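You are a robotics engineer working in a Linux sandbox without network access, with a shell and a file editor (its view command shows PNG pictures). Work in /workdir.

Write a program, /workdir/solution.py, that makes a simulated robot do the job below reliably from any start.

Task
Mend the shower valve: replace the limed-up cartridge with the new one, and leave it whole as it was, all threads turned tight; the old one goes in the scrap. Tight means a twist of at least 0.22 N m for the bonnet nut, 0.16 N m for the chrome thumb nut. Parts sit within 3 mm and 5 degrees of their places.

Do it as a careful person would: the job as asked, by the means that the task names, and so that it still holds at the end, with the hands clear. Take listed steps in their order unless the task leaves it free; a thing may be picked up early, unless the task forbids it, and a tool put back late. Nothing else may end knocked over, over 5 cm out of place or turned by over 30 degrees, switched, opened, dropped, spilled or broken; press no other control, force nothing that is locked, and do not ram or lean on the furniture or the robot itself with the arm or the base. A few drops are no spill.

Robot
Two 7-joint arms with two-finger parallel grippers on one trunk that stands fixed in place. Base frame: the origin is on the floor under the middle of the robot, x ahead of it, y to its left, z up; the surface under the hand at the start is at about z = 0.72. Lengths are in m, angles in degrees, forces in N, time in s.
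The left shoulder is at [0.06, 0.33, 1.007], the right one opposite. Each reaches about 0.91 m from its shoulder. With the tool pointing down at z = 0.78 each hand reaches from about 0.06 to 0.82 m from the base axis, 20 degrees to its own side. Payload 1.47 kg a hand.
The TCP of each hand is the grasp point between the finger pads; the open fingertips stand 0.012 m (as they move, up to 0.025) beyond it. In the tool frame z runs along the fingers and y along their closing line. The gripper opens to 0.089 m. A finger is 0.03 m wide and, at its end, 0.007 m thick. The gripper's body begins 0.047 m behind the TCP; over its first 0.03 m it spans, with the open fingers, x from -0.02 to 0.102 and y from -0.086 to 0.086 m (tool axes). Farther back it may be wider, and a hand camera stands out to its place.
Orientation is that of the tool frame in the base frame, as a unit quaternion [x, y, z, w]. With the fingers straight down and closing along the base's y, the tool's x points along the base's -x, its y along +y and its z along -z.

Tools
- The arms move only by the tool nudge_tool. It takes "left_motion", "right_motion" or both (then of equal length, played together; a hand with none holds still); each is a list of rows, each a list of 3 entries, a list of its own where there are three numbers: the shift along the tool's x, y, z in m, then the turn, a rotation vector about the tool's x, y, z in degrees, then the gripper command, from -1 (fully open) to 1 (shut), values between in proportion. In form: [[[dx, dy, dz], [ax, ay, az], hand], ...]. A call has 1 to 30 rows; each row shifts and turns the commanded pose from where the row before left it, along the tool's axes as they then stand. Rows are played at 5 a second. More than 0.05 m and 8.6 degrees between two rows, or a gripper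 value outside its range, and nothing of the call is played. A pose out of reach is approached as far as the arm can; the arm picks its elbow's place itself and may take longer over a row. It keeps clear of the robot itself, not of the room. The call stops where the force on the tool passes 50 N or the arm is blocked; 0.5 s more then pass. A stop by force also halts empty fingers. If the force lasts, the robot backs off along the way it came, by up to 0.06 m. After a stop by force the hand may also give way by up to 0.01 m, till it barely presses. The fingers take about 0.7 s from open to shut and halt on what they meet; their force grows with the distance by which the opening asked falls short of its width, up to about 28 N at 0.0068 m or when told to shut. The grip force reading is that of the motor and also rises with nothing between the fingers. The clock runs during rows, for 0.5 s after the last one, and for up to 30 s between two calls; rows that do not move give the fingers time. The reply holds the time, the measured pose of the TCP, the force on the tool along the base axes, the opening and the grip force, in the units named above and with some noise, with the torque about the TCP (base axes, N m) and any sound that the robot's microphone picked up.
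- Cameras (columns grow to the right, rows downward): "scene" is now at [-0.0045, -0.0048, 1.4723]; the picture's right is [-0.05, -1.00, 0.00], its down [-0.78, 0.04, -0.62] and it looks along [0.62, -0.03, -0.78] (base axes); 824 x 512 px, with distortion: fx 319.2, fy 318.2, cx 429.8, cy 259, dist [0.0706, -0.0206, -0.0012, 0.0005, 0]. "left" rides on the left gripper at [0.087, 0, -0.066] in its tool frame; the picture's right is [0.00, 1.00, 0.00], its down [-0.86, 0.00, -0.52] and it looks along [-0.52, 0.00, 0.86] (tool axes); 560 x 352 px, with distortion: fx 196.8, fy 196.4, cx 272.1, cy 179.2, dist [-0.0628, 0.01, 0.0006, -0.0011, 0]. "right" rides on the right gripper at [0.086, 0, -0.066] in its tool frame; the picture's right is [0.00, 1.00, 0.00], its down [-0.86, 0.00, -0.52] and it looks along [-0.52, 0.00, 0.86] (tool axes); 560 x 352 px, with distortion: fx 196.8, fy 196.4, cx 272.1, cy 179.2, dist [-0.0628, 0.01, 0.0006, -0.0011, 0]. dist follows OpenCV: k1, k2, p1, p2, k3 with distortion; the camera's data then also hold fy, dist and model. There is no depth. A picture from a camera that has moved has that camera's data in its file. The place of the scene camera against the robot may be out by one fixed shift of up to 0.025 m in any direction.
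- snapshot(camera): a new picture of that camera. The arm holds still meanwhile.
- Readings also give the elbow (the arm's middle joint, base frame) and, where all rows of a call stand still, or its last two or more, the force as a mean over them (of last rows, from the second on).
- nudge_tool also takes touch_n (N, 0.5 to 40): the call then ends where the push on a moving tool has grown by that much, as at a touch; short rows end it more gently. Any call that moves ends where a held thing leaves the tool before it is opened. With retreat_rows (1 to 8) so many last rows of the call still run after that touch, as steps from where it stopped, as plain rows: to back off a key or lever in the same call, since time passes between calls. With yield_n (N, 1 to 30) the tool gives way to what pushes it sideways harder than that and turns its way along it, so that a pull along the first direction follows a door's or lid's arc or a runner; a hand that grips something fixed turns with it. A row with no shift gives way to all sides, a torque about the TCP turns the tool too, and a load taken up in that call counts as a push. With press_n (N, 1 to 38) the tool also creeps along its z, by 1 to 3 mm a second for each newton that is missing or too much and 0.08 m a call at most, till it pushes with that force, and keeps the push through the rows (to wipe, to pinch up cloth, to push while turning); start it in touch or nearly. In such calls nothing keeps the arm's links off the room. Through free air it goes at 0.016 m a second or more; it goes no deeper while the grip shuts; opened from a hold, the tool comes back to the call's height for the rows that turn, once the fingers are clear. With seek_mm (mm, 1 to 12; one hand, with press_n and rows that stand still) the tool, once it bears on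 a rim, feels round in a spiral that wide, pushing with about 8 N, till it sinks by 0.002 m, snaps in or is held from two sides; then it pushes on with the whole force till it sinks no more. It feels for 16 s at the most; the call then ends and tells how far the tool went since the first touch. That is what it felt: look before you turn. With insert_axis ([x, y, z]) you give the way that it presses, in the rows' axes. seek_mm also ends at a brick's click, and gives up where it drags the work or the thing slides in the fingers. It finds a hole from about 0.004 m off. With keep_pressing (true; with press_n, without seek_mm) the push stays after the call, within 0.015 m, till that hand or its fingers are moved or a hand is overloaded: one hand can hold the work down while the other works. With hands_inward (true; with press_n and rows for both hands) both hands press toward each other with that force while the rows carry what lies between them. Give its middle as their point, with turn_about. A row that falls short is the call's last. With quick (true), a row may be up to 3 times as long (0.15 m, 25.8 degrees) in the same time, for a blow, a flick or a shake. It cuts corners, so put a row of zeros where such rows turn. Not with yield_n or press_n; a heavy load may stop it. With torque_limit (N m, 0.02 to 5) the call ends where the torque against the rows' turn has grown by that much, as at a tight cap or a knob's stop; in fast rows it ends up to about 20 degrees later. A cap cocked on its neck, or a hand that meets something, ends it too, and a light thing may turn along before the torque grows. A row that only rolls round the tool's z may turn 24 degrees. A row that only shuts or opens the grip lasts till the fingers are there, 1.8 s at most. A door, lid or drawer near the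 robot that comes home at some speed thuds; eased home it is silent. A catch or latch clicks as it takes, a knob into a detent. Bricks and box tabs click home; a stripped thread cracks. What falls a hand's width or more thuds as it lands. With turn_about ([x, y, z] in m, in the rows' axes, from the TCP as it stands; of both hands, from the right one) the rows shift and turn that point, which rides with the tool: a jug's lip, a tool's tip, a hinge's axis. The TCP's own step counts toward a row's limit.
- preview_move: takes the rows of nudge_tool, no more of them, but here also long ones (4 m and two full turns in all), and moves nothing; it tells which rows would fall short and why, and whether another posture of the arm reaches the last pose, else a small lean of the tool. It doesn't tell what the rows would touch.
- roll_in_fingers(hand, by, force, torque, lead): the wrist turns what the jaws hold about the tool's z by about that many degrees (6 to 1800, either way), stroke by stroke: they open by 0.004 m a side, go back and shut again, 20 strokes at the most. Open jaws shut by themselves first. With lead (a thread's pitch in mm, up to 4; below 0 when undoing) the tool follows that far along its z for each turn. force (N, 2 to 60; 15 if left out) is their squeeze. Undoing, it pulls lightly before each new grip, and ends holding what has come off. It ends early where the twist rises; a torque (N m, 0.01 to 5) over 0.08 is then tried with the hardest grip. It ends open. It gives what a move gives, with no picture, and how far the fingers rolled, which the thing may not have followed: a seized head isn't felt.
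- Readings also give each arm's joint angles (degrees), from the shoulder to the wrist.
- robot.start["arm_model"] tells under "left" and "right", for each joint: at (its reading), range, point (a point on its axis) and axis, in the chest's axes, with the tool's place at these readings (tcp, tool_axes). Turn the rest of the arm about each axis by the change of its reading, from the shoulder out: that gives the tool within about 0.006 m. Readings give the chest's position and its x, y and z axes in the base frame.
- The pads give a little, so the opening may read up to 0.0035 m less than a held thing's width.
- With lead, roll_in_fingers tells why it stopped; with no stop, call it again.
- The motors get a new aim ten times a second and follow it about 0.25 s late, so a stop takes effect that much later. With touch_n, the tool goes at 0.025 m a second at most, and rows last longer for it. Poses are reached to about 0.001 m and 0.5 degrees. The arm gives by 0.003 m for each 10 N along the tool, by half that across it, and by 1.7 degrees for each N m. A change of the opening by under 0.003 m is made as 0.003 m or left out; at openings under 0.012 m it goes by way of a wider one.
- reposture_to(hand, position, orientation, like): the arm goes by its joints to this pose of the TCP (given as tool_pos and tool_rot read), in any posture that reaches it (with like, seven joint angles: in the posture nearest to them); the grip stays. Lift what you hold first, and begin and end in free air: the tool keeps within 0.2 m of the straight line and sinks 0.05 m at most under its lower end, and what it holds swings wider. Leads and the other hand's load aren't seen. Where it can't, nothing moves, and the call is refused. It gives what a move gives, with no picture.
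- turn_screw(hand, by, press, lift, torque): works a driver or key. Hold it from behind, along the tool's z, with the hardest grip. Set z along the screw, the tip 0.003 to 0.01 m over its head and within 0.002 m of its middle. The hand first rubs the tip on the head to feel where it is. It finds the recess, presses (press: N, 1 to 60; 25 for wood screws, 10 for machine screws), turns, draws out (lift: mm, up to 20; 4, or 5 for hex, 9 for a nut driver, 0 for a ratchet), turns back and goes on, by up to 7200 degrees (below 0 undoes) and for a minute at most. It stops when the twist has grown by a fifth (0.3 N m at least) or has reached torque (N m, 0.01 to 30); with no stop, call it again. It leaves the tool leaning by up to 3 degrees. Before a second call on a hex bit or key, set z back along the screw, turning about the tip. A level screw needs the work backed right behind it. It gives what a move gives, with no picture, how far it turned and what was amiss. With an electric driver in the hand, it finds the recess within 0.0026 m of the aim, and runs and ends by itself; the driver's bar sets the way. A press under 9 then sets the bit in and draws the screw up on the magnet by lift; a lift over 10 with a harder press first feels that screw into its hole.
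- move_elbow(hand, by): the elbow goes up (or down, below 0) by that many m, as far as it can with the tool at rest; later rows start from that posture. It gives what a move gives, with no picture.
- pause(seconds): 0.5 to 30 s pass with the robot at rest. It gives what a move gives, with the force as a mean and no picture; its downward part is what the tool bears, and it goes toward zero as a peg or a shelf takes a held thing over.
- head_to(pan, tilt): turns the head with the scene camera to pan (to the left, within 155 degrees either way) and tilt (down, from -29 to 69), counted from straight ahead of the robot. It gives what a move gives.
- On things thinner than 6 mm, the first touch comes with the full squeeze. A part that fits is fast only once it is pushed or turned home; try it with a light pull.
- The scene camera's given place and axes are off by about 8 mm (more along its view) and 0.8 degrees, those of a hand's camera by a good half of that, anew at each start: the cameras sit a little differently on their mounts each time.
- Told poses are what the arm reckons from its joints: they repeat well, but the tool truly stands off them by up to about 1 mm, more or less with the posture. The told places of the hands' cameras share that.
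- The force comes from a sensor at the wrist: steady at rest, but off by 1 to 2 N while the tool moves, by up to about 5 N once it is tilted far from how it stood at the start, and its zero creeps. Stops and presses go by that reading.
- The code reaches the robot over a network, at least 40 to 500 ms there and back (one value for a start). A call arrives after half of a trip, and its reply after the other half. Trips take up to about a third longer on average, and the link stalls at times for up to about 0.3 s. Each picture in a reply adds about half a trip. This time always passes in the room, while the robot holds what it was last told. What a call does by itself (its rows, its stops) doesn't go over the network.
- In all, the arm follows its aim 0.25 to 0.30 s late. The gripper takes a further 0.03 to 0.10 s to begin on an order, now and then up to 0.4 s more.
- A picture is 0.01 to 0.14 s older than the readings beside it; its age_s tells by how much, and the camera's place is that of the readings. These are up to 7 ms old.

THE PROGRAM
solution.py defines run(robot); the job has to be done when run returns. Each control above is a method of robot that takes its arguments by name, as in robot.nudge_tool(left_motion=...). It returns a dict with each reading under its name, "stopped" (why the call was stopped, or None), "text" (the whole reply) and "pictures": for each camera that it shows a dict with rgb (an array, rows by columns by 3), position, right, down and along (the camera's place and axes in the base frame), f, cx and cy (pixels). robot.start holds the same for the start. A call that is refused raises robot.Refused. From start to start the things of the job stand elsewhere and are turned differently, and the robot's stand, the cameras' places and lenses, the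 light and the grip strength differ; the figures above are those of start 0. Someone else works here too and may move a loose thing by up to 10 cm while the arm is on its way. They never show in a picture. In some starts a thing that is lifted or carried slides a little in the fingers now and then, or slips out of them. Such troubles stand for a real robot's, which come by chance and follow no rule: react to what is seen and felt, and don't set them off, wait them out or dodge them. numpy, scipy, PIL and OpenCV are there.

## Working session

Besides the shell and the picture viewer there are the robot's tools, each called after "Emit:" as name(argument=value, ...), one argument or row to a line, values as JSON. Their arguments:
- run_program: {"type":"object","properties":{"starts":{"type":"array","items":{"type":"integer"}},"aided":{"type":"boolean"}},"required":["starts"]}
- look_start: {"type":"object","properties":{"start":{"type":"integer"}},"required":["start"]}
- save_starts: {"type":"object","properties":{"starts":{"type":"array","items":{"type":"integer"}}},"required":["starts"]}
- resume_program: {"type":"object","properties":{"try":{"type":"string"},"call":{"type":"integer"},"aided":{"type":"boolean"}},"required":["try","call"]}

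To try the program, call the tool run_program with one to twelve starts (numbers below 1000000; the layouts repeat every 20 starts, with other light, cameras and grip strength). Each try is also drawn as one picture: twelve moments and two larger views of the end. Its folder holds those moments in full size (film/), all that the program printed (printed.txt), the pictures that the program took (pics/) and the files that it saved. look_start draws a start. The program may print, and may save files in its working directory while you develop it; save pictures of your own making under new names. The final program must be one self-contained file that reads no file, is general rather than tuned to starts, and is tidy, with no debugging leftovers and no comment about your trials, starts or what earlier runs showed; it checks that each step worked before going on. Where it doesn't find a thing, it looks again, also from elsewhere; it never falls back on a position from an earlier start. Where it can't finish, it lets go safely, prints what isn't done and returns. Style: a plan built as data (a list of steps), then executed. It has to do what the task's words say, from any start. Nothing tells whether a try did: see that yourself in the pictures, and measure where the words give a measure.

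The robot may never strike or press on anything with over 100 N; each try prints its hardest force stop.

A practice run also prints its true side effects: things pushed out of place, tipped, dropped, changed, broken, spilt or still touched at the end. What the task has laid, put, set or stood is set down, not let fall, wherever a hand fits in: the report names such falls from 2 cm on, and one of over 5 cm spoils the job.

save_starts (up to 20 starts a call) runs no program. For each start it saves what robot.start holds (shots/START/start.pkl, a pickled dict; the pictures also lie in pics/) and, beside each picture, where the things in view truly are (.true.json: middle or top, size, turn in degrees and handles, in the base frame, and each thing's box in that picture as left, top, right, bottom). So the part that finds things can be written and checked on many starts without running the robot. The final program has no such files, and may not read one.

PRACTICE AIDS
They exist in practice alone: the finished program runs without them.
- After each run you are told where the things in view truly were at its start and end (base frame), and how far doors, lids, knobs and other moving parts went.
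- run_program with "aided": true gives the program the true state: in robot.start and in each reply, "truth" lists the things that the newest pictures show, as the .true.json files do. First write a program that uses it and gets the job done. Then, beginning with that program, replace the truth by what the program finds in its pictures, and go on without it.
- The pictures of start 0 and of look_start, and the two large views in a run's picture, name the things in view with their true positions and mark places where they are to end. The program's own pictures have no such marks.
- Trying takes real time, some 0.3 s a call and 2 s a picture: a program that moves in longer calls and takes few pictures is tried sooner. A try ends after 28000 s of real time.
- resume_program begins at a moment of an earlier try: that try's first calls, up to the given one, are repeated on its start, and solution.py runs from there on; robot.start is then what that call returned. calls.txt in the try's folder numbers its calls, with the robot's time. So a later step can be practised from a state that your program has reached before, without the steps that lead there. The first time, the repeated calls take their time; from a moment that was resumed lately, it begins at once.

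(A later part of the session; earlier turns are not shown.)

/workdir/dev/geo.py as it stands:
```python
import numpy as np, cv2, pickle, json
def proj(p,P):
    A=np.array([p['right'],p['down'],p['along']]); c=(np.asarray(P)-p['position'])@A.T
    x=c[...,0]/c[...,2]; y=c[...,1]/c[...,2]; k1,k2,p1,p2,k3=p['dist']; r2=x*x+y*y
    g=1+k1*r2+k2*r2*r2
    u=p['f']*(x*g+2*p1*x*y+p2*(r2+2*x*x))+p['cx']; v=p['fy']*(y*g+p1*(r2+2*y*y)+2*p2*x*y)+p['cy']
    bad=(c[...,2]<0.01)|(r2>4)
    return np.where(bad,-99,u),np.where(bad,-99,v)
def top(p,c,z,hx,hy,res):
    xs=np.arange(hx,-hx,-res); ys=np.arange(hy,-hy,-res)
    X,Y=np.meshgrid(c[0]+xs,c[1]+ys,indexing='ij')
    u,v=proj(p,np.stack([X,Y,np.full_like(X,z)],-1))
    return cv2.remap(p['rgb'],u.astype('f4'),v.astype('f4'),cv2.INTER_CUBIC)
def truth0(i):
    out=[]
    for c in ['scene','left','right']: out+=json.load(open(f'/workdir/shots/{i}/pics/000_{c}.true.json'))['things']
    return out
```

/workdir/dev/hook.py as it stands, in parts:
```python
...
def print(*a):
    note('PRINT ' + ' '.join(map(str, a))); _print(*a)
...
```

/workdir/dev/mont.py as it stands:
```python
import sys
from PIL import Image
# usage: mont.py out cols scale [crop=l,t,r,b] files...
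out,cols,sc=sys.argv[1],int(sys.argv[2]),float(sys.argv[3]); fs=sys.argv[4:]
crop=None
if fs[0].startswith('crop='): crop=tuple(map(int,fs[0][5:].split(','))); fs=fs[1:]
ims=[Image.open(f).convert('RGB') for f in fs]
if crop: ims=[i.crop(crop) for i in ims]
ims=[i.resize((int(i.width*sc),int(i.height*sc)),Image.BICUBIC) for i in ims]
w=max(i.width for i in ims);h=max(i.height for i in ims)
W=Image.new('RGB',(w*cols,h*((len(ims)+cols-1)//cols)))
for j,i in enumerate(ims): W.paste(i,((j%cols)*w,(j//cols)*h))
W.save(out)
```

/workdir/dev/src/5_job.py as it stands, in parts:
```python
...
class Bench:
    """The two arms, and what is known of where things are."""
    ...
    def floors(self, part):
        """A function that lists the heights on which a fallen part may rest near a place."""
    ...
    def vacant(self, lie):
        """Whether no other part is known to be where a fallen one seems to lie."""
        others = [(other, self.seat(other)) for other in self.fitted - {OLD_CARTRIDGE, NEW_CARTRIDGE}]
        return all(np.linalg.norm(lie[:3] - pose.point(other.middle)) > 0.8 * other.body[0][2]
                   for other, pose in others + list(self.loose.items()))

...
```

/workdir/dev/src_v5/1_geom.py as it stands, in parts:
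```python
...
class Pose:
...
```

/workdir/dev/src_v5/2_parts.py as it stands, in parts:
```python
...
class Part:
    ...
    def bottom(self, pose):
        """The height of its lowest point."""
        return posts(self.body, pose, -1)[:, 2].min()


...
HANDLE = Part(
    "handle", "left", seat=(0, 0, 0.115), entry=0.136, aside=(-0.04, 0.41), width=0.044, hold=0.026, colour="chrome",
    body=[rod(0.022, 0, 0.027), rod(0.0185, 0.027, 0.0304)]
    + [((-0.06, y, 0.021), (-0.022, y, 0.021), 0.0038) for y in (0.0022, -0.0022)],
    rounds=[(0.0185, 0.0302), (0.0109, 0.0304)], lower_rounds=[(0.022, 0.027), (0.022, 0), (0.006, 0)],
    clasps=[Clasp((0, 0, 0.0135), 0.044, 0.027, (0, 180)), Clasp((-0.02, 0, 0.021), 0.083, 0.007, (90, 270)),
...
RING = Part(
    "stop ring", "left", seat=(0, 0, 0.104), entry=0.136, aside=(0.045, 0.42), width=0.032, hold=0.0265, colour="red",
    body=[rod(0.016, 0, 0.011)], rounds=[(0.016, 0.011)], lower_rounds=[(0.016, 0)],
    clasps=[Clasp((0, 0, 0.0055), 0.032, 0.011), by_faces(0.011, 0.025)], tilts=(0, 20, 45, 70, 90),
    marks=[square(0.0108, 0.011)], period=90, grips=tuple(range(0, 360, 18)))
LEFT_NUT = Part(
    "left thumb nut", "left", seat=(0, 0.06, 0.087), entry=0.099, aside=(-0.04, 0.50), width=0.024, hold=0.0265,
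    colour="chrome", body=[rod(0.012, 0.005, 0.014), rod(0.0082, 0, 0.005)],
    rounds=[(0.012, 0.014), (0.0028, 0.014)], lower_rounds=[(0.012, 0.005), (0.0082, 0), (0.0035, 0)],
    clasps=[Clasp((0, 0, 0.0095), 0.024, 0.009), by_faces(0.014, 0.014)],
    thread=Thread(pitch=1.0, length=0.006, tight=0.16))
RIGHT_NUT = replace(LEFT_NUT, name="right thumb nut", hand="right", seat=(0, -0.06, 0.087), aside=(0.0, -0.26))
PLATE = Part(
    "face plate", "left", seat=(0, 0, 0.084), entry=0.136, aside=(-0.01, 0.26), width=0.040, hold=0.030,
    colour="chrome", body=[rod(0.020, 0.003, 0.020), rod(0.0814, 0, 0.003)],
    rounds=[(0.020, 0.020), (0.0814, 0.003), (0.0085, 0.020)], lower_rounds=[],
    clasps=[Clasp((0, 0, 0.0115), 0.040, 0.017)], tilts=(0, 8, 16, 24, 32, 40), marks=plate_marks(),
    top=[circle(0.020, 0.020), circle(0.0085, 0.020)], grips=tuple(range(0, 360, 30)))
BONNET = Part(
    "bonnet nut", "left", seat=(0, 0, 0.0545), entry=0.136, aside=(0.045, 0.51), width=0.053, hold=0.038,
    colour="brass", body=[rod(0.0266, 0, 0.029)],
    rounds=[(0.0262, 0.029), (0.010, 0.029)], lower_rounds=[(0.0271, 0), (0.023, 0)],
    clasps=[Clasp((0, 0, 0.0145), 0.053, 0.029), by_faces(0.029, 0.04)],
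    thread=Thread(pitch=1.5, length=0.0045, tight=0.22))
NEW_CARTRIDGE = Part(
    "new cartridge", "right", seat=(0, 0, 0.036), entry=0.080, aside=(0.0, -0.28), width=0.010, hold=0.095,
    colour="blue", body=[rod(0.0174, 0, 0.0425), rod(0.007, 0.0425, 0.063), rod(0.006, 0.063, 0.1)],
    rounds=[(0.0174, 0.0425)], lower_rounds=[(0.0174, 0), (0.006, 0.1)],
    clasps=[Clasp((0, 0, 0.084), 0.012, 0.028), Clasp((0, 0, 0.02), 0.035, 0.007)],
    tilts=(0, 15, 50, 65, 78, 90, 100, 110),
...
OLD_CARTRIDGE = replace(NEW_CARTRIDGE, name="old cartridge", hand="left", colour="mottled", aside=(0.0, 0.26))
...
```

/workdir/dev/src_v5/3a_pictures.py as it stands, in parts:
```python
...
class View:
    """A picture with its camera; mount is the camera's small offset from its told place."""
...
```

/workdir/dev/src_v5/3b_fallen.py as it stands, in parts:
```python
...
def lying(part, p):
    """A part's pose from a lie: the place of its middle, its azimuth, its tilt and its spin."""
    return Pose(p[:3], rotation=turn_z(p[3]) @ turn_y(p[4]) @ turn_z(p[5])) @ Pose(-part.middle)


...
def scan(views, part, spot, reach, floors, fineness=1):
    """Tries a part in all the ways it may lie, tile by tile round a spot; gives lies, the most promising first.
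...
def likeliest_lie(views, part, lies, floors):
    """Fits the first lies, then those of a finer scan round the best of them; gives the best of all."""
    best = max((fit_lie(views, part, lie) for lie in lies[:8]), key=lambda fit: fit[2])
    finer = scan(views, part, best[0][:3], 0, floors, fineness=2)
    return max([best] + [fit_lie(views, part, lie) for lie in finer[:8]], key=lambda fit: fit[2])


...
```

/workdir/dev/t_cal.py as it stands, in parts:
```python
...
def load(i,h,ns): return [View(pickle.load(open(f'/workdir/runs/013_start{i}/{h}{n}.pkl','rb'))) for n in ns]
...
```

View /tmp/m.png

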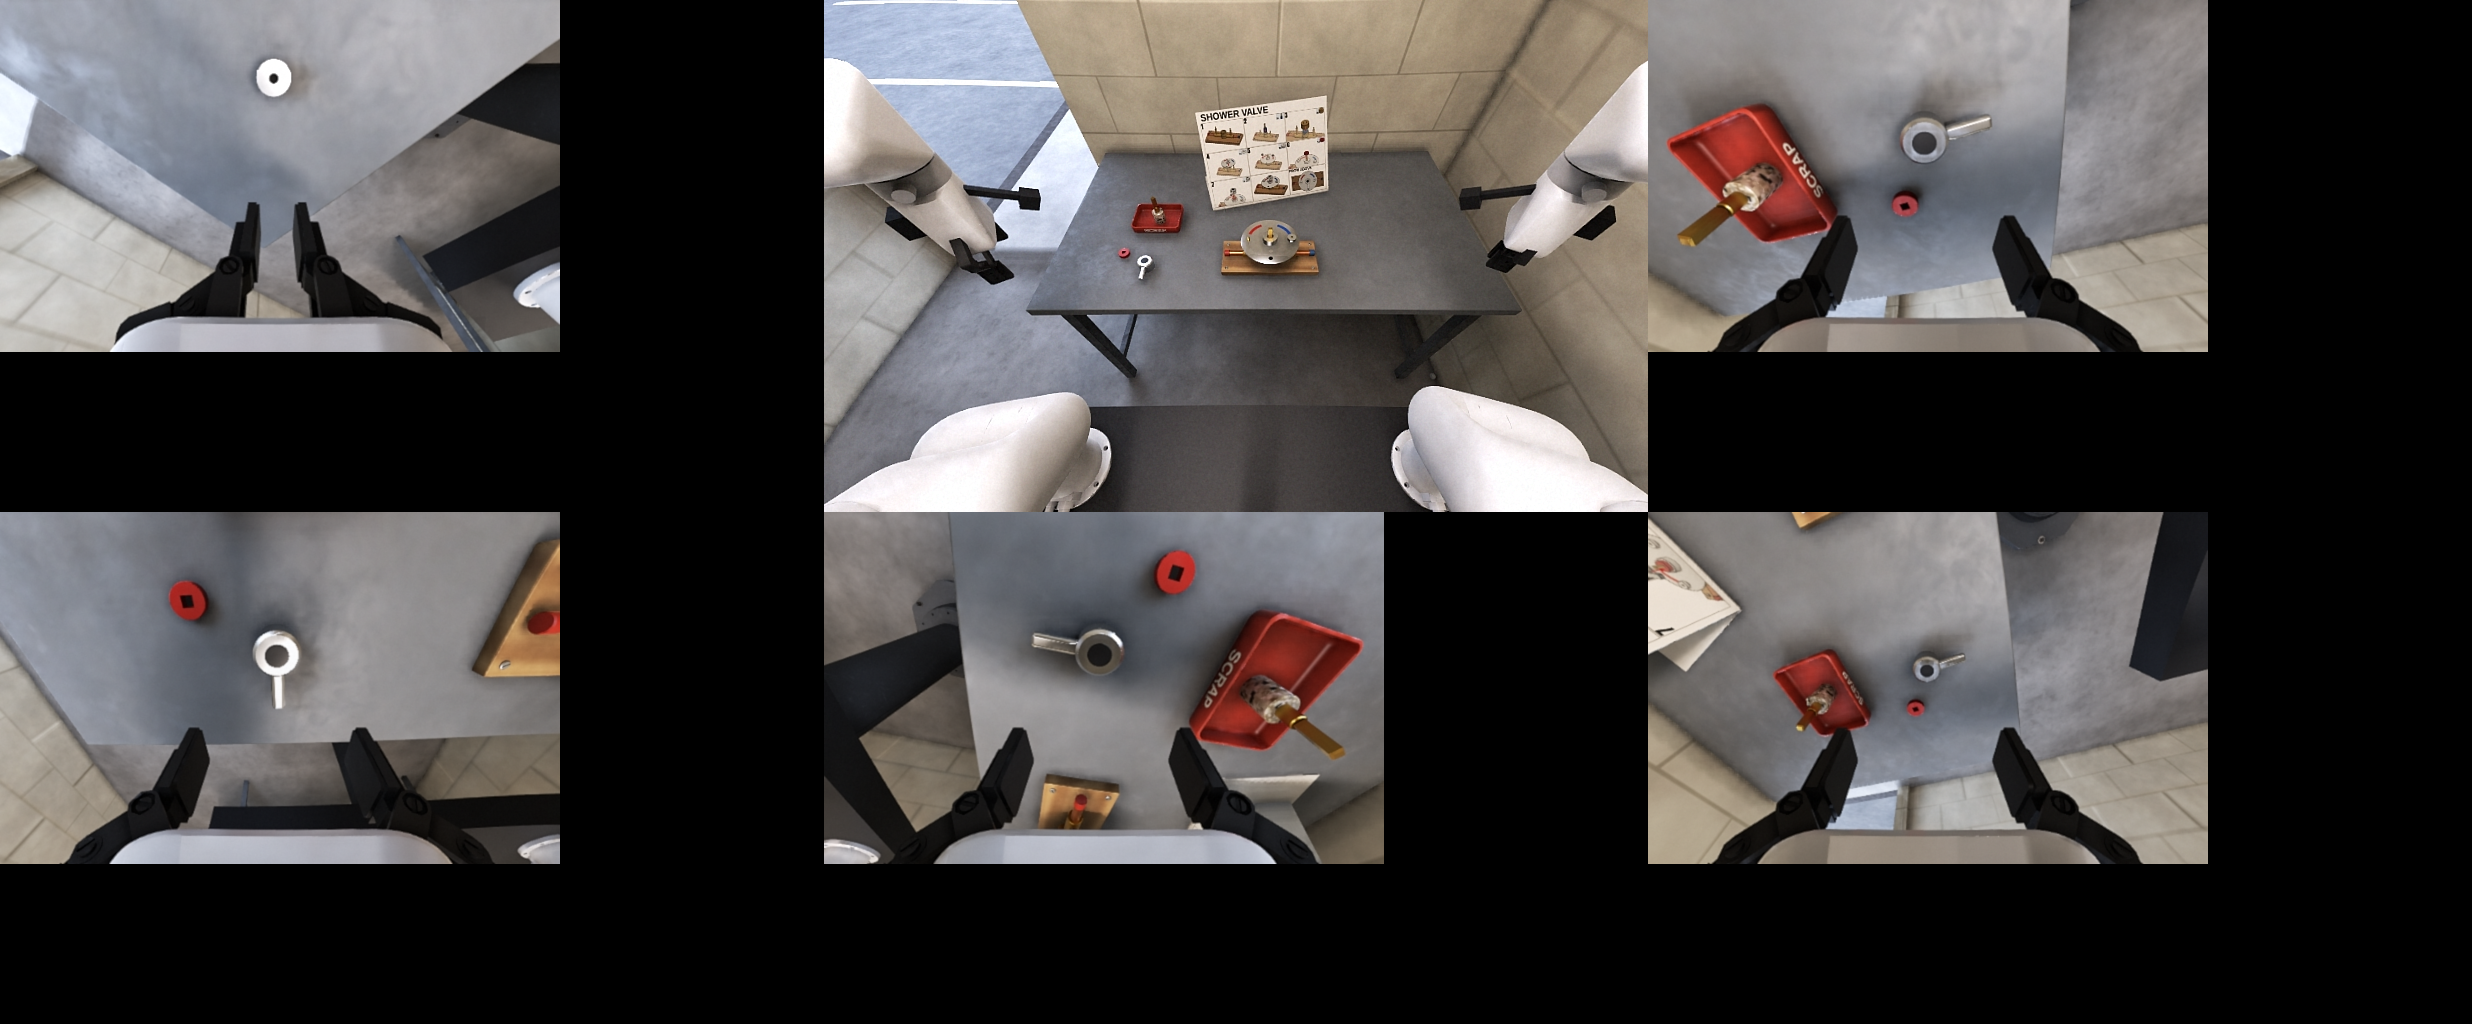

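```bash
cd /workdir/runs; for d in 02[0-9]_* 03[0-9]_*; do n=$(grep -c slipped $d/printed.txt); [ "$n" != 0 ] && echo "$d slips=$n drops=$(grep -c DROP $d/trace.txt 2>/dev/null) notfound=$(grep -c 'not found' $d/printed.txt) $(tail -1 $d/printed.txt | cut -c1-90)"; done
```

```text
021_start2 slips=4 drops=0 notfound=1 Stopped: the new cartridge was not found upright after it slipped. Not done: fit the new c
021_start3 slips=2 drops=0 notfound=0 The valve is mended.
023_start0 slips=4 drops=4 notfound=0 Stopped: 6 attempts failed. Not done: undo the right thumb nut; take off the face plate; u
023_start1 slips=1 drops=1 notfound=0 Stopped: 6 attempts failed. Not done: take off the handle; take off the stop ring; undo th
023_start4 slips=3 drops=3 notfound=0 Stopped: 6 attempts failed. Not done: undo the left thumb nut; undo the right thumb nut; t
023_start5 slips=1 drops=1 notfound=0 Stopped: 6 attempts failed. Not done: take off the handle; take off the stop ring; undo th
024_start0 slips=6 drops=4 notfound=0 The valve is mended.
024_start1 slips=2 drops=2 notfound=0 The valve is mended.
024_start5 slips=13 drops=13 notfound=0 The valve is mended.
024_start6 slips=7 drops=5 notfound=0 The valve is mended.
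025_start0 slips=12 drops=12 notfound=4 The valve is mended.
025_start4 slips=14 drops=12 notfound=0 The valve is mended.
025_start5 slips=11 drops=11 notfound=0 The valve is mended.
025_start7 slips=9 drops=9 notfound=0 The valve is mended.
028_start0 slips=14 drops=14 notfound=3 The valve is mended.
028_start5 slips=15 drops=15 notfound=0 The valve is mended.
028_start7 slips=14 drops=14 notfound=3 The valve is mended.
029_start1 slips=4 drops=6 notfound=0 The valve is mended.
029_start6 slips=5 drops=7 notfound=0 The valve is mended.
029_start8 slips=6 drops=5 notfound=0 The valve is mended.
029_start9 slips=5 drops=5 notfound=0 The valve is mended.
030_start11 slips=2 drops=0 notfound=0 The valve is mended.
030_start12 slips=4 drops=0 notfound=0 The valve is mended.
030_start2 slips=1 drops=0 notfound=0 The valve is mended.
030_start3 slips=1 drops=0 notfound=0 The valve is mended.
030_start33 slips=2 drops=0 notfound=0 The valve is mended.
032_start45 slips=2 drops=0 notfound=0 The valve is mended.
032_start48 slips=2 drops=0 notfound=0 The valve is mended.
032_start50 slips=2 drops=0 notfound=0 The valve is mended.
032_start53 slips=1 drops=0 notfound=0 The valve is mended.
032_start54 slips=1 drops=0 notfound=0 The valve is mended.
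033_start41 slips=1 drops=0 notfound=0 The valve is mended.
033_start50 slips=1 drops=0 notfound=0 The valve is mended.
035_start57 slips=2 drops=0 notfound=0 The valve is mended.
036_start201 slips=1 drops= notfound=0 The valve is mended.
036_start203 slips=2 drops= notfound=0 Stopped: 8 attempts failed. Not done: screw on the left thumb nut; fit the stop ring; fit 
036_start207 slips=2 drops= notfound=0 The valve is mended.
```

```bash
cd /workdir/dev; cat x_drop.py; echo ----; cat x_blind.py; echo ----; cat ld.py; echo ----; cat sec.sh tr.sh; nproc
```

```text
DROPS={}
def _again(self,part):
    arm=self.use(part.hand)
    if not arm.load and self.robot.step in DROPS:
        self.grip(arm,part,self.locate(arm,part)); self.lift_clear(arm,12)
        self.travel(arm,Pose(self.valve.point([_rng.uniform(-0.02,0.05),arm.side*_rng.uniform(0.17,0.3),0.17]),arm.aim.yaw)@Pose())
        self.put_aside(arm)
    if arm.load: self.put_aside(arm)
_P=PLAN[:3]
for w,f,part in PLAN[3:10]+[('new cartridge',None,NEW_CARTRIDGE)]:
    if f: _P.append((w,Bench.take_off,part)); DROPS[w]=('travel',0.15,0.9)
    for k in range(1): _P.append((f'again {k} {part.name}',_again,part)); DROPS[_P[-1][0]]=('put_aside',0.0,0.5)
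PLAN[:]=_P
_co=carry_out
def carry_out(bench,words,*a):
    try: _co(bench,words,*a)
    except Trouble as t:
        print('TROUBLE',words,t); bench.give_up(); part=a[-1]; bench.lost=None; bench.fitted.discard(part)
        if not part.name.endswith(('handle','cartridge')) and part is not BONNET and bench.robot.r.snapshot(camera='scene') and _onplate(bench): raise SystemExit
        for w in list(DROPS):
            if w.endswith(part.name): del DROPS[w]
def _onplate(b): return any(t['name'] in('stop ring','shower handle') and t['centre'][2]>0.79 for t in b.robot.r.snapshot(camera='scene')['truth'])
ATTEMPTS=4; _rng=np.random.default_rng(1)
----
_fih, _count = find_in_hand, {}
def find_in_hand(view, part, hand, held):
    r = _fih(view, part, hand, held)
    if part.name in _count: return r
    if part.thread or part in (RING, HANDLE): return r and r.raised(0.006)
    return r
_ld = Bench.lay_down
def _ld2(self, arm, pitch):
    _count[arm.load.name] = 1; return _ld(self, arm, pitch)
Bench.lay_down = _ld2
----
import glob,pickle,time,sys,os,json
for _f in sorted(glob.glob('/workdir/dev/src/[0-9]*.py')): exec(compile(open(_f).read(),_f,'exec'))
from geo import truth0
NOTES=[]
def note(t): NOTES.append(t)
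def L(run,n,m=np.zeros(6)): return View(pickle.load(open(f'/workdir/runs/{run}/{n}.pkl','rb')),m)
def crop(v,o,c=None,half=45,S=5):
    px=v.project(o[:,:3]); c=px.mean(0) if c is None else c
    M=np.array([[S,0,(half-c[0])*S],[0,S,(half-c[1])*S]],float)
    im=cv2.warpAffine(np.ascontiguousarray(v.picture['rgb']),M,(int(2*half*S),int(2*half*S)),flags=cv2.INTER_CUBIC)
    for q in (px-c+half)*S: cv2.circle(im,(int(round(q[0])),int(round(q[1]))),1,(0,255,0),-1)
    return im
def save(T,cols,name='a'):
    while len(T)%cols: T.append(T[0]*0)
    cv2.imwrite(f'/workdir/pics/{name}.png',np.vstack([np.hstack(T[k:k+cols]) for k in range(0,len(T),cols)])[:,:,::-1])
ST=[1,2,3,4,5,6,7,8,9,10,13,14]
def P(run,n):
    d=pickle.load(open(f'/workdir/runs/{run}/p{int(n):03d}.pkl','rb')); d['rgb']=cv2.imdecode(d['rgb'],1)
    v=View(d,d.get('mount',np.zeros(6))); v.d=d; v.n=int(n); v.run=run; return v
def snaps(run,who):
    return [int(l.split()[0]) for l in open(f'/workdir/runs/{run}/trace.txt') if ' snap ' in l and l.strip().endswith(who)]
PARTS={p.name:p for p in AS_FOUND+(NEW_CARTRIDGE,)}
TN={'handle':'shower handle','left thumb nut':'chrome thumb nut','right thumb nut':'chrome thumb nut','old cartridge':'limed-up cartridge'}
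def hand_of(v,h):
    r=v.d['readings']; return Pose(r[h+'_tool_pos'],rotation=Rot.from_quat(r[h+'_tool_rot']).as_matrix()@TOOL_AXES)
def truth_of(v,part,near):
    T=[t for t in v.d['truth'] or [] if t['name']==TN.get(part.name,part.name)]
    if not T: return None
    t=min(T,key=lambda t:np.linalg.norm(np.array(t['centre'])-near)); yaw=t['yaw']+90
    off=0.02 if part is HANDLE else 0.002 if 'cartridge' in part.name else 0
    p=Pose(np.array(t['centre'])+off*heading(yaw)-(0,0,part.height/2),yaw); p.tilt=t.get('tilt'); return p
def part_of(v): return [p for n,p in PARTS.items() if n in v.d['step']][0]
----
#!/bin/bash
awk -v s="== $2" '$0==s{p=1;next} /^==/{p=0} p' /workdir/runs/$1/trace.txt | grep -v ' snap \|posture' | sed -E 's/_run_module_as_main>|_run_code>//g; s/ \(left hand\)| \(right hand\)//; s/ j7 -?[0-9]+//' | cut -c1-${3:-190}
#!/bin/bash
# tr.sh run from to : compact trace
awk -v a=$2 -v b=$3 '/^[0-9]+ /{n=$1} n>=a&&n<=b' /workdir/runs/$1/trace.txt | grep -v ' snap ' | sed -E 's/_run_module_as_main>|_run_code>//g; s/ Tz [-0-9.]+//; s/ \(left hand\)| \(right hand\)//' | cut -c1-${4:-210}
2
```

```bash
cd /workdir/dev; sed -n 1,110p src/3a_pictures.py; cat /workdir/runs/036_start203/pics/394_left.json; grep -n "def posts" -A22 src/1_geom.py; grep -n "def room_between" -A22 src/1_geom.py
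```

```text
# ---------------------------------------------------------------- pictures

class View:
    """A picture with its camera; mount is the camera's small offset from its told place."""

    def __init__(self, picture, mount=np.zeros(6)):
        self.picture = picture
        self.rgb = cv2.GaussianBlur(np.asarray(picture["rgb"], np.float32), (0, 0), 0.6)
        self.slopes = [cv2.Scharr(self.rgb, -1, 1 - k, k) / 32 for k in (0, 1)]
        self.told = np.array([picture[k] for k in ("right", "down", "along")], float)
        self.set_mount(mount)

    def set_mount(self, mount):
        self.position = np.array(self.picture["position"]) + mount[:3] @ self.told
        self.axes = Rot.from_rotvec(mount[3:]).as_matrix() @ self.told

    def project(self, points):
        p = self.picture
        local = (points - self.position) @ self.axes.T
        depth = np.maximum(local[..., 2], 1e-3)
        x, y = local[..., 0] / depth, local[..., 1] / depth
        k1, k2, p1, p2, k3 = p.get("dist", np.zeros(5))
        r2 = x * x + y * y
        gain = 1 + r2 * (k1 + r2 * (k2 + r2 * k3))
        u = p["f"] * (x * gain + 2 * p1 * x * y + p2 * (r2 + 2 * x * x)) + p["cx"]
        v = p.get("fy", p["f"]) * (y * gain + p1 * (r2 + 2 * y * y) + 2 * p2 * x * y) + p["cy"]
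        return np.where((r2 < 3.5)[..., None], np.stack([u, v], axis=-1), -1000.0)

    def shows(self, pixels, margin=3):
        height, width = self.rgb.shape[:2]
        return np.all((pixels > margin) & (pixels < [width - 1 - margin, height - 1 - margin]), axis=-1)

    def plan(self, centre, z, reach, cell):
        """The picture laid out on a level plane: colours, where they are known, and their places."""
        steps = np.arange(-round(reach / cell), round(reach / cell) + 1) * cell
        x, y = np.meshgrid(centre[0] + steps, centre[1] + steps)
        places = np.stack([x, y, np.full_like(x, z)], axis=-1)
        pixels = self.project(places)
        return sample(self.rgb, pixels), self.shows(pixels), places

    def probe(self, outline, steps):
        """The picture's slopes across and along an outline, so many pixels to its side."""
        pixels = self.project(outline[:, :3])
        along = self.project(outline[:, :3] + 1e-4 * outline[:, 3:]) - pixels
        along /= np.linalg.norm(along, axis=1, keepdims=True) + 1e-9
        normal = along[:, ::-1] * [-1, 1]
        probes = pixels[:, None] + steps[None, :, None] * normal[:, None]
        slope = np.stack([sample(s, probes) for s in self.slopes], axis=-1)
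        across, askew = (np.linalg.norm(np.einsum("nsck,nk->nsc", slope, d), axis=-1) for d in (normal, along))
        return pixels, normal, across, askew

    def match(self, outline):
        """How well an outline lies on edges, from -1 to 1."""
        pixels, _, across, askew = self.probe(outline, np.zeros(1))
        match = (across ** 2 - askew ** 2) / (across ** 2 + askew ** 2 + 40)
        return float(np.mean(match[:, 0] * self.shows(pixels)))

    def edges(self, outline, reach):
        """For each point of an outline: the nearest clear edge, its normal and its strength."""
        steps = np.arange(-reach - 0.5, reach + 0.75, 0.5)
        pixels, normal, across, askew = self.probe(outline, steps)
        before, here, after = across[:, :-2], across[:, 1:-1], across[:, 2:]
        clear = np.maximum(here - askew[:, 1:-1], 0) * ((here >= before) & (here > after))
        best = np.argmax(np.sqrt(clear) * np.exp(-0.5 * (steps[1:-1] / reach) ** 2), axis=1)
        before, here, after, clear = (a[np.arange(len(best)), best] for a in (before, here, after, clear))
        shift = steps[1:-1][best] + 0.25 * (after - before) / np.maximum(2 * here - before - after, 1e-6)
        strength = np.clip((clear - 1.0) / 5.0, 0, 1) * self.shows(pixels)
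        shift = np.where(strength > 0, shift, 0.0)
        return pixels + shift[:, None] * normal, normal, strength


def sample(image, pixels):
    pixels = pixels.astype(np.float32)
    return cv2.remap(image, pixels[..., 0], pixels[..., 1], cv2.INTER_CUBIC, borderMode=cv2.BORDER_REPLICATE)


def fit_edges(lay_out, guess, spread, reaches=(3, 2, 1.5, 1), begin=None):
    """Adjusts parameters until the outlines lie on the pictures' edges.

    lay_out(parameters) gives (view, outline) pairs; spread is how far each parameter may be
    from the guess. Returns the parameters and the share of the outlines that was seen."""
    guess, spread = np.array(guess, float), np.array(spread, float)
    scaled = np.zeros(len(guess)) if begin is None else (begin - guess) / spread

    def misses(x):
        pairs = zip(lay_out(guess + spread * x), found)
        return np.concatenate([np.sum((view.project(outline[:, :3]) - edge) * normal, axis=1)
                               for (view, outline), (edge, normal, _) in pairs])

    for reach in reaches:
        found = [view.edges(outline, reach) for view, outline in lay_out(guess + spread * scaled)]
        strength = np.concatenate([f[2] for f in found])
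        for _ in range(4):
            miss = misses(scaled)
            slope = np.stack([(misses(scaled + 0.01 * e) - miss) / 0.01 for e in np.eye(len(guess))], axis=1)
            weight = strength / (1 + (miss / (0.35 * reach)) ** 2) * (np.abs(slope).max(axis=1) < 1e3)
            scaled -= np.linalg.solve(slope.T @ (slope * weight[:, None]) + np.eye(len(guess)),
                                      slope.T @ (miss * weight) + scaled)
    return guess + spread * scaled, float(np.mean(strength * (np.abs(misses(scaled)) < 0.8)))


def tint(rgb, colour):
    """How strongly each pixel is red, blue or brass, from 0 to 1."""
    r, g, b = np.moveaxis(rgb, -1, 0)
    excess = {"red": r - 1.25 * np.maximum(g, b), "blue": b - 1.2 * r - 0.3 * np.maximum(g - b, 0),
              "brass": np.minimum(r, 1.4 * g) - 1.3 * b}[colour]
    return np.clip(excess / (rgb.max(axis=-1) + 15) / 0.2 - 0.3, 0, 1).astype(np.float32)


def coloured(rgb, part):
{"position": [0.5308, 0.2558, 0.9059], "right": [-0.9586, 0.285, 0.0013], "down": [0.2446, 0.8202, 0.5172], "along": [0.1462, 0.4961, -0.8559], "f": 196.8, "cx": 272.1, "cy": 179.2, "fy": 196.4, "dist": [-0.0628, 0.01, 0.0006, -0.0011, 0], "model": "radial", "age_s": 0.118}114:def posts(body, pose, side=1):
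115-    """Upright cylinders round a body that stand on the table or, with side -1, hang from above.
116-
117-    A row holds x, y, the height of the free end and the radius."""
118-    rows = []
119-    for *ends, radius in body:
120-        start, end = sorted(pose.point(ends), key=lambda point: -side * point[2])
121-        level = apart(start, end)
122-        bulge = side * radius * level / np.linalg.norm(end - start)
123-        rows += [(x, y, z + bulge, radius) for x, y, z in np.linspace(start, end, int(level / radius + 1.8))]
124-    return np.array(rows)
125-
126-
127-def gaps(hanging, standing):
128-    """The level and upright gaps between two sets of posts."""
129-    offset = hanging[:, None] - standing[None]
130-    return np.hypot(offset[..., 0], offset[..., 1]) - hanging[:, None, 3] - standing[None, :, 3], offset[..., 2]
131-
132-
133-def room_between(hanging, standing):
134-    return float(np.maximum(*gaps(hanging, standing)).min())
135-
136-
133:def room_between(hanging, standing):
134-    return float(np.maximum(*gaps(hanging, standing)).min())
135-
136-
137-def rise_to_clear(hanging, standing, margin):
138-    beside, above = gaps(hanging, standing)
139-    return margin - float(above[beside < margin].min())
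140-
141-
142-def contours(body, rims, sights):
143-    """For each line of sight to a body: its rims and the sides of its rods, and how well each row shows."""
144-    edges = [np.broadcast_to(rims, (len(sights), *rims.shape))]
145-    for start, end, radius in body:
146-        spine = line(start, end, 0.002)
147-        aside = np.pad(radius * unit(np.cross(spine[0, 3:], sights)), ((0, 0), (0, 3)))[:, None]
148-        edges += [spine + aside, spine - aside]
149-    edges, sights = np.concatenate(edges, axis=1), sights[:, None]
150-    showing = np.linalg.norm(np.cross(edges[..., 3:], sights), axis=-1)
151-    for start, end, radius in body:
152-        span, offset = np.subtract(end, start), edges[..., :3] - start
153-        along, climb = offset @ unit(span), sights @ unit(span) + 1e-9
154-        off_axis, drift = offset - along[..., None] * unit(span), sights - climb[..., None] * unit(span)
155-        enter, leave = np.sort([(0.0005 - along) / climb, (np.linalg.norm(span) - 0.0005 - along) / climb], axis=0)
```

```bash
cd /workdir/dev; cat > t_ph.py <<'EOF'
exec(open('ld.py').read())
from PIL import Image
def J(run,n):
    f=glob.glob(f'/workdir/runs/{run}/pics/{n:03d}_*.png')[0]; d=json.load(open(f[:-4]+'.json')); d['rgb']=np.array(Image.open(f).convert('RGB')); return View(d)
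class R: start={f'{h}_{k}':v for h in('left','right') for k,v in (('tool_pos',[0,0,1]),('tool_rot',[0,1,0,0]))}
b=Bench(R); b.valve=Pose([0.575,-0.05,0.72],0); b.fitted={NEW_CARTRIDGE,BONNET,PLATE,RIGHT_NUT}
b.loose={HANDLE:Pose([0.548,0.312,0.72],0),RING:Pose([0.594,0.389,0.72]),OLD_CARTRIDGE:Pose([0.707,0.305,0.724])}
if __name__=='__main__':
  for ns in ((394,396,398),(446,448,450),(497,499,501),(548,550,552),(602,604,606),(654,656,658),(706,708,710)):
    views=[J('036_start203',n) for n in ns]; part=LEFT_NUT; spot=np.array([0.548,0.312,0.75])
    lies=list(filter(b.vacant,scan(views,part,spot,part.span+0.012,b.floors(part))))
    if not lies: print(ns,'none'); continue
    lie,clear,_=likeliest_lie(views,part,lies,b.floors(part))
    print(ns,lie.round(4),round(clear,2),b.vacant(lie),'bottom',round(part.bottom(lying(part,lie)),4))
EOF
python3 t_ph.py
```

```text
(394, 396, 398) [  0.5521   0.3093   0.7512  -3.7811 180.       0.    ] 0.35 True bottom 0.7467
(446, 448, 450) [ 0.5472  0.3105  0.7566  0.1963 -0.      0.    ] 0.43 True bottom 0.7471
(497, 499, 501) [  0.5459   0.31     0.7527  -2.7321 180.       0.    ] 0.35 True bottom 0.7482
(548, 550, 552) [  0.5515   0.3095   0.7514  -3.0842 180.       0.    ] 0.35 True bottom 0.7469
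(602, 604, 606) [  0.5521   0.3093   0.7518  -5.3229 180.       0.    ] 0.35 True bottom 0.7473
(654, 656, 658) [  0.5462   0.3137   0.7538   1.0239 180.      -0.    ] 0.34 True bottom 0.7493
(706, 708, 710) [  0.5521   0.309    0.7506   1.8887 180.      -0.    ] 0.38 True bottom 0.7461
```

```bash
cd /workdir/runs; cat 028*/trace.txt 029*/trace.txt 030*/trace.txt 032*/trace.txt 035*/trace.txt | grep '\* close' | awk '{print $NF}' | sort -n | awk '{b=int($1*10); c[b]++} END{for(i=-1;i<10;i++)print i/10, c[i]+0}'; cat 028*/printed.txt 029*/printed.txt 03[0-6]*/printed.txt | sed 's/^[^:]*: //' | sort | uniq -c | sort -rn | cut -c1-150 | head -50
```

```text
-0.1 0
0 10
0.1 38
0.2 41
0.3 41
0.4 14
0.5 49
0.6 45
0.7 41
0.8 20
0.9 13
     49 The valve is mended.
     16 the left thumb nut slipped out of the fingers
     16 the bonnet nut did not come free
     13 the old cartridge slipped out of the fingers
     12 the right thumb nut slipped out of the fingers
     12 the bonnet nut slipped out of the fingers
     11 the face plate slipped out of the fingers
     10 the handle slipped out of the fingers
      9 the stop ring slipped out of the fingers
      8 the fingers did not close on the left thumb nut
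      7 the new cartridge slipped out of the fingers
      6 the right thumb nut was not found
      5 the new cartridge did not come to stand where it should
      5 the fingers did not close on the right thumb nut
      4 the new cartridge would not go onto its seat
      4 the left thumb nut would not go onto its seat
      3 the face plate would not go onto its seat
      2 the stop ring does not sit square in the fingers
      2 the right thumb nut does not sit square in the fingers
      2 the left thumb nut did not come to stand where it should
      2 the handle does not sit square in the fingers
      2 the fingers did not close on the handle
      2 the face plate did not come to stand where it should
      2 the bonnet nut does not sit square in the fingers
      2 TROUBLE undo the right thumb nut 4 attempts failed
      2 8 attempts failed. Not done: screw on the bonnet nut; fit the face plate; screw on the right thumb nut; screw on the left thumb nut; fit the s
      1 the rows must be a list of 1 to 30 entries
      1 the right arm was stopped on its way
      1 the left arm was stopped on its way
      1 the fingers met something on their way down to the right thumb nut
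      1 the fingers met something on their way down to the left thumb nut
      1 the fingers did not close on the face plate
      1 the fingers did not close on the bonnet nut
      1 stop ring [(0, -0.4, 0.0), (3, -0.4, 0.0), (6, -0.1, 0.0), (9, -0.1, -0.01), (12, -0.1, 0.0), (15, -0.4, -0.02), (18, -0.4, -0.02), (21, -0.4,
      1 handle [(0, -0.3, -0.01), (3, -0.3, 0.0), (6, -0.1, 0.0), (9, -0.1, -0.02), (12, -0.1, -0.02), (15, -0.3, -0.01), (18, -0.8, -0.01), (21, -0.3
      1 8 attempts failed. Not done: screw on the left thumb nut; fit the stop ring; fit the handle; take the hands clear.
```

```bash
cd /workdir/runs; grep -l "did not come free" */printed.txt; for d in 025_start0 028_start0 028_start7; do echo "## $d"; grep -v slipped $d/printed.txt | cut -c1-110; grep -n "DROP\|T chrome\|not found\|^== " $d/trace.txt | grep -B6 -A3 "not found" | cut -c1-140 | head -30; done
```

```text
019_start36/printed.txt
019_start47/printed.txt
024_start5/printed.txt
024_start6/printed.txt
034_start41/printed.txt
034_start50/printed.txt
## 025_start0
TROUBLE take off the handle the handle could not be stood upright
again 0 left thumb nut: the left thumb nut was not found
again 0 left thumb nut: the left thumb nut was not found
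again 0 left thumb nut: the left thumb nut was not found
again 0 left thumb nut: the left thumb nut was not found
TROUBLE again 0 left thumb nut 5 attempts failed
TROUBLE undo the right thumb nut the right thumb nut could not be stood upright
TROUBLE take off the face plate the face plate could not be stood upright
The valve is mended.
523:== again 0 left thumb nut
535:        T chrome thumb nut 0.506 0.146 0.742 y-73 t0
536:        T chrome thumb nut 0.525 -0.110 0.814 y-90 t0
538:        T chrome thumb nut 0.516 0.243 0.870 y-73 t0
539:      * DROP left thumb nut at row 5 of 16
542:        T chrome thumb nut 0.521 0.265 0.727 y-55 t0
642:      * PRINT again 0 left thumb nut: the left thumb nut was not found
733:      * PRINT again 0 left thumb nut: the left thumb nut was not found
843:      * PRINT again 0 left thumb nut: the left thumb nut was not found
935:      * PRINT again 0 left thumb nut: the left thumb nut was not found
942:== undo the right thumb nut
951:        T chrome thumb nut 0.525 -0.110 0.817 y10 t0
955:        T chrome thumb nut 0.525 -0.110 0.819 y-131 t0
## 028_start0
undo the right thumb nut: the right thumb nut was not found
undo the right thumb nut: the right thumb nut was not found
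undo the right thumb nut: the right thumb nut was not found
TROUBLE undo the right thumb nut 4 attempts failed
The valve is mended.
396:      * DROP right thumb nut at row 17 of 30
399:        T chrome thumb nut 0.499 -0.679 0.013 y20 t86
402:        T chrome thumb nut 0.507 -0.710 0.011 y-8 t48
404:        T chrome thumb nut 0.459 0.148 0.727 y122 t0
405:        T chrome thumb nut 0.521 -0.697 0.011 y-69 t48
407:        T chrome thumb nut 0.520 -0.702 0.011 y-60 t48
503:      * PRINT undo the right thumb nut: the right thumb nut was not found
605:      * PRINT undo the right thumb nut: the right thumb nut was not found
712:      * PRINT undo the right thumb nut: the right thumb nut was not found
718:== again 0 right thumb nut
719:== take off the face plate
731:      * DROP face plate at row 18 of 28
## 028_start7
undo the right thumb nut: the right thumb nut was not found
undo the right thumb nut: the right thumb nut was not found
undo the right thumb nut: the right thumb nut was not found
TROUBLE undo the right thumb nut 4 attempts failed
The valve is mended.
381:        T chrome thumb nut 0.472 0.441 0.727 y155 t0
383:        T chrome thumb nut 0.524 -0.160 0.842 y19 t0
384:      * DROP right thumb nut at row 4 of 18
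386:        T chrome thumb nut 0.735 -0.531 0.017 y-113 t65
389:        T chrome thumb nut 0.868 -0.008 0.013 y-109 t90
400:        T chrome thumb nut 0.472 0.441 0.727 y155 t0
497:      * PRINT undo the right thumb nut: the right thumb nut was not found
614:      * PRINT undo the right thumb nut: the right thumb nut was not found
720:      * PRINT undo the right thumb nut: the right thumb nut was not found
726:== again 0 right thumb nut
727:== take off the face plate
740:      * DROP face plate at row 9 of 29
```

```bash
cd /workdir/runs; python3 ../dev/mont.py /tmp/m.png 2 1 crop=0,600,640,1000 025_start0/film.png 028_start0/film.png 028_start7/film.png 036_start211/film.png
```

```text
(no output)
```

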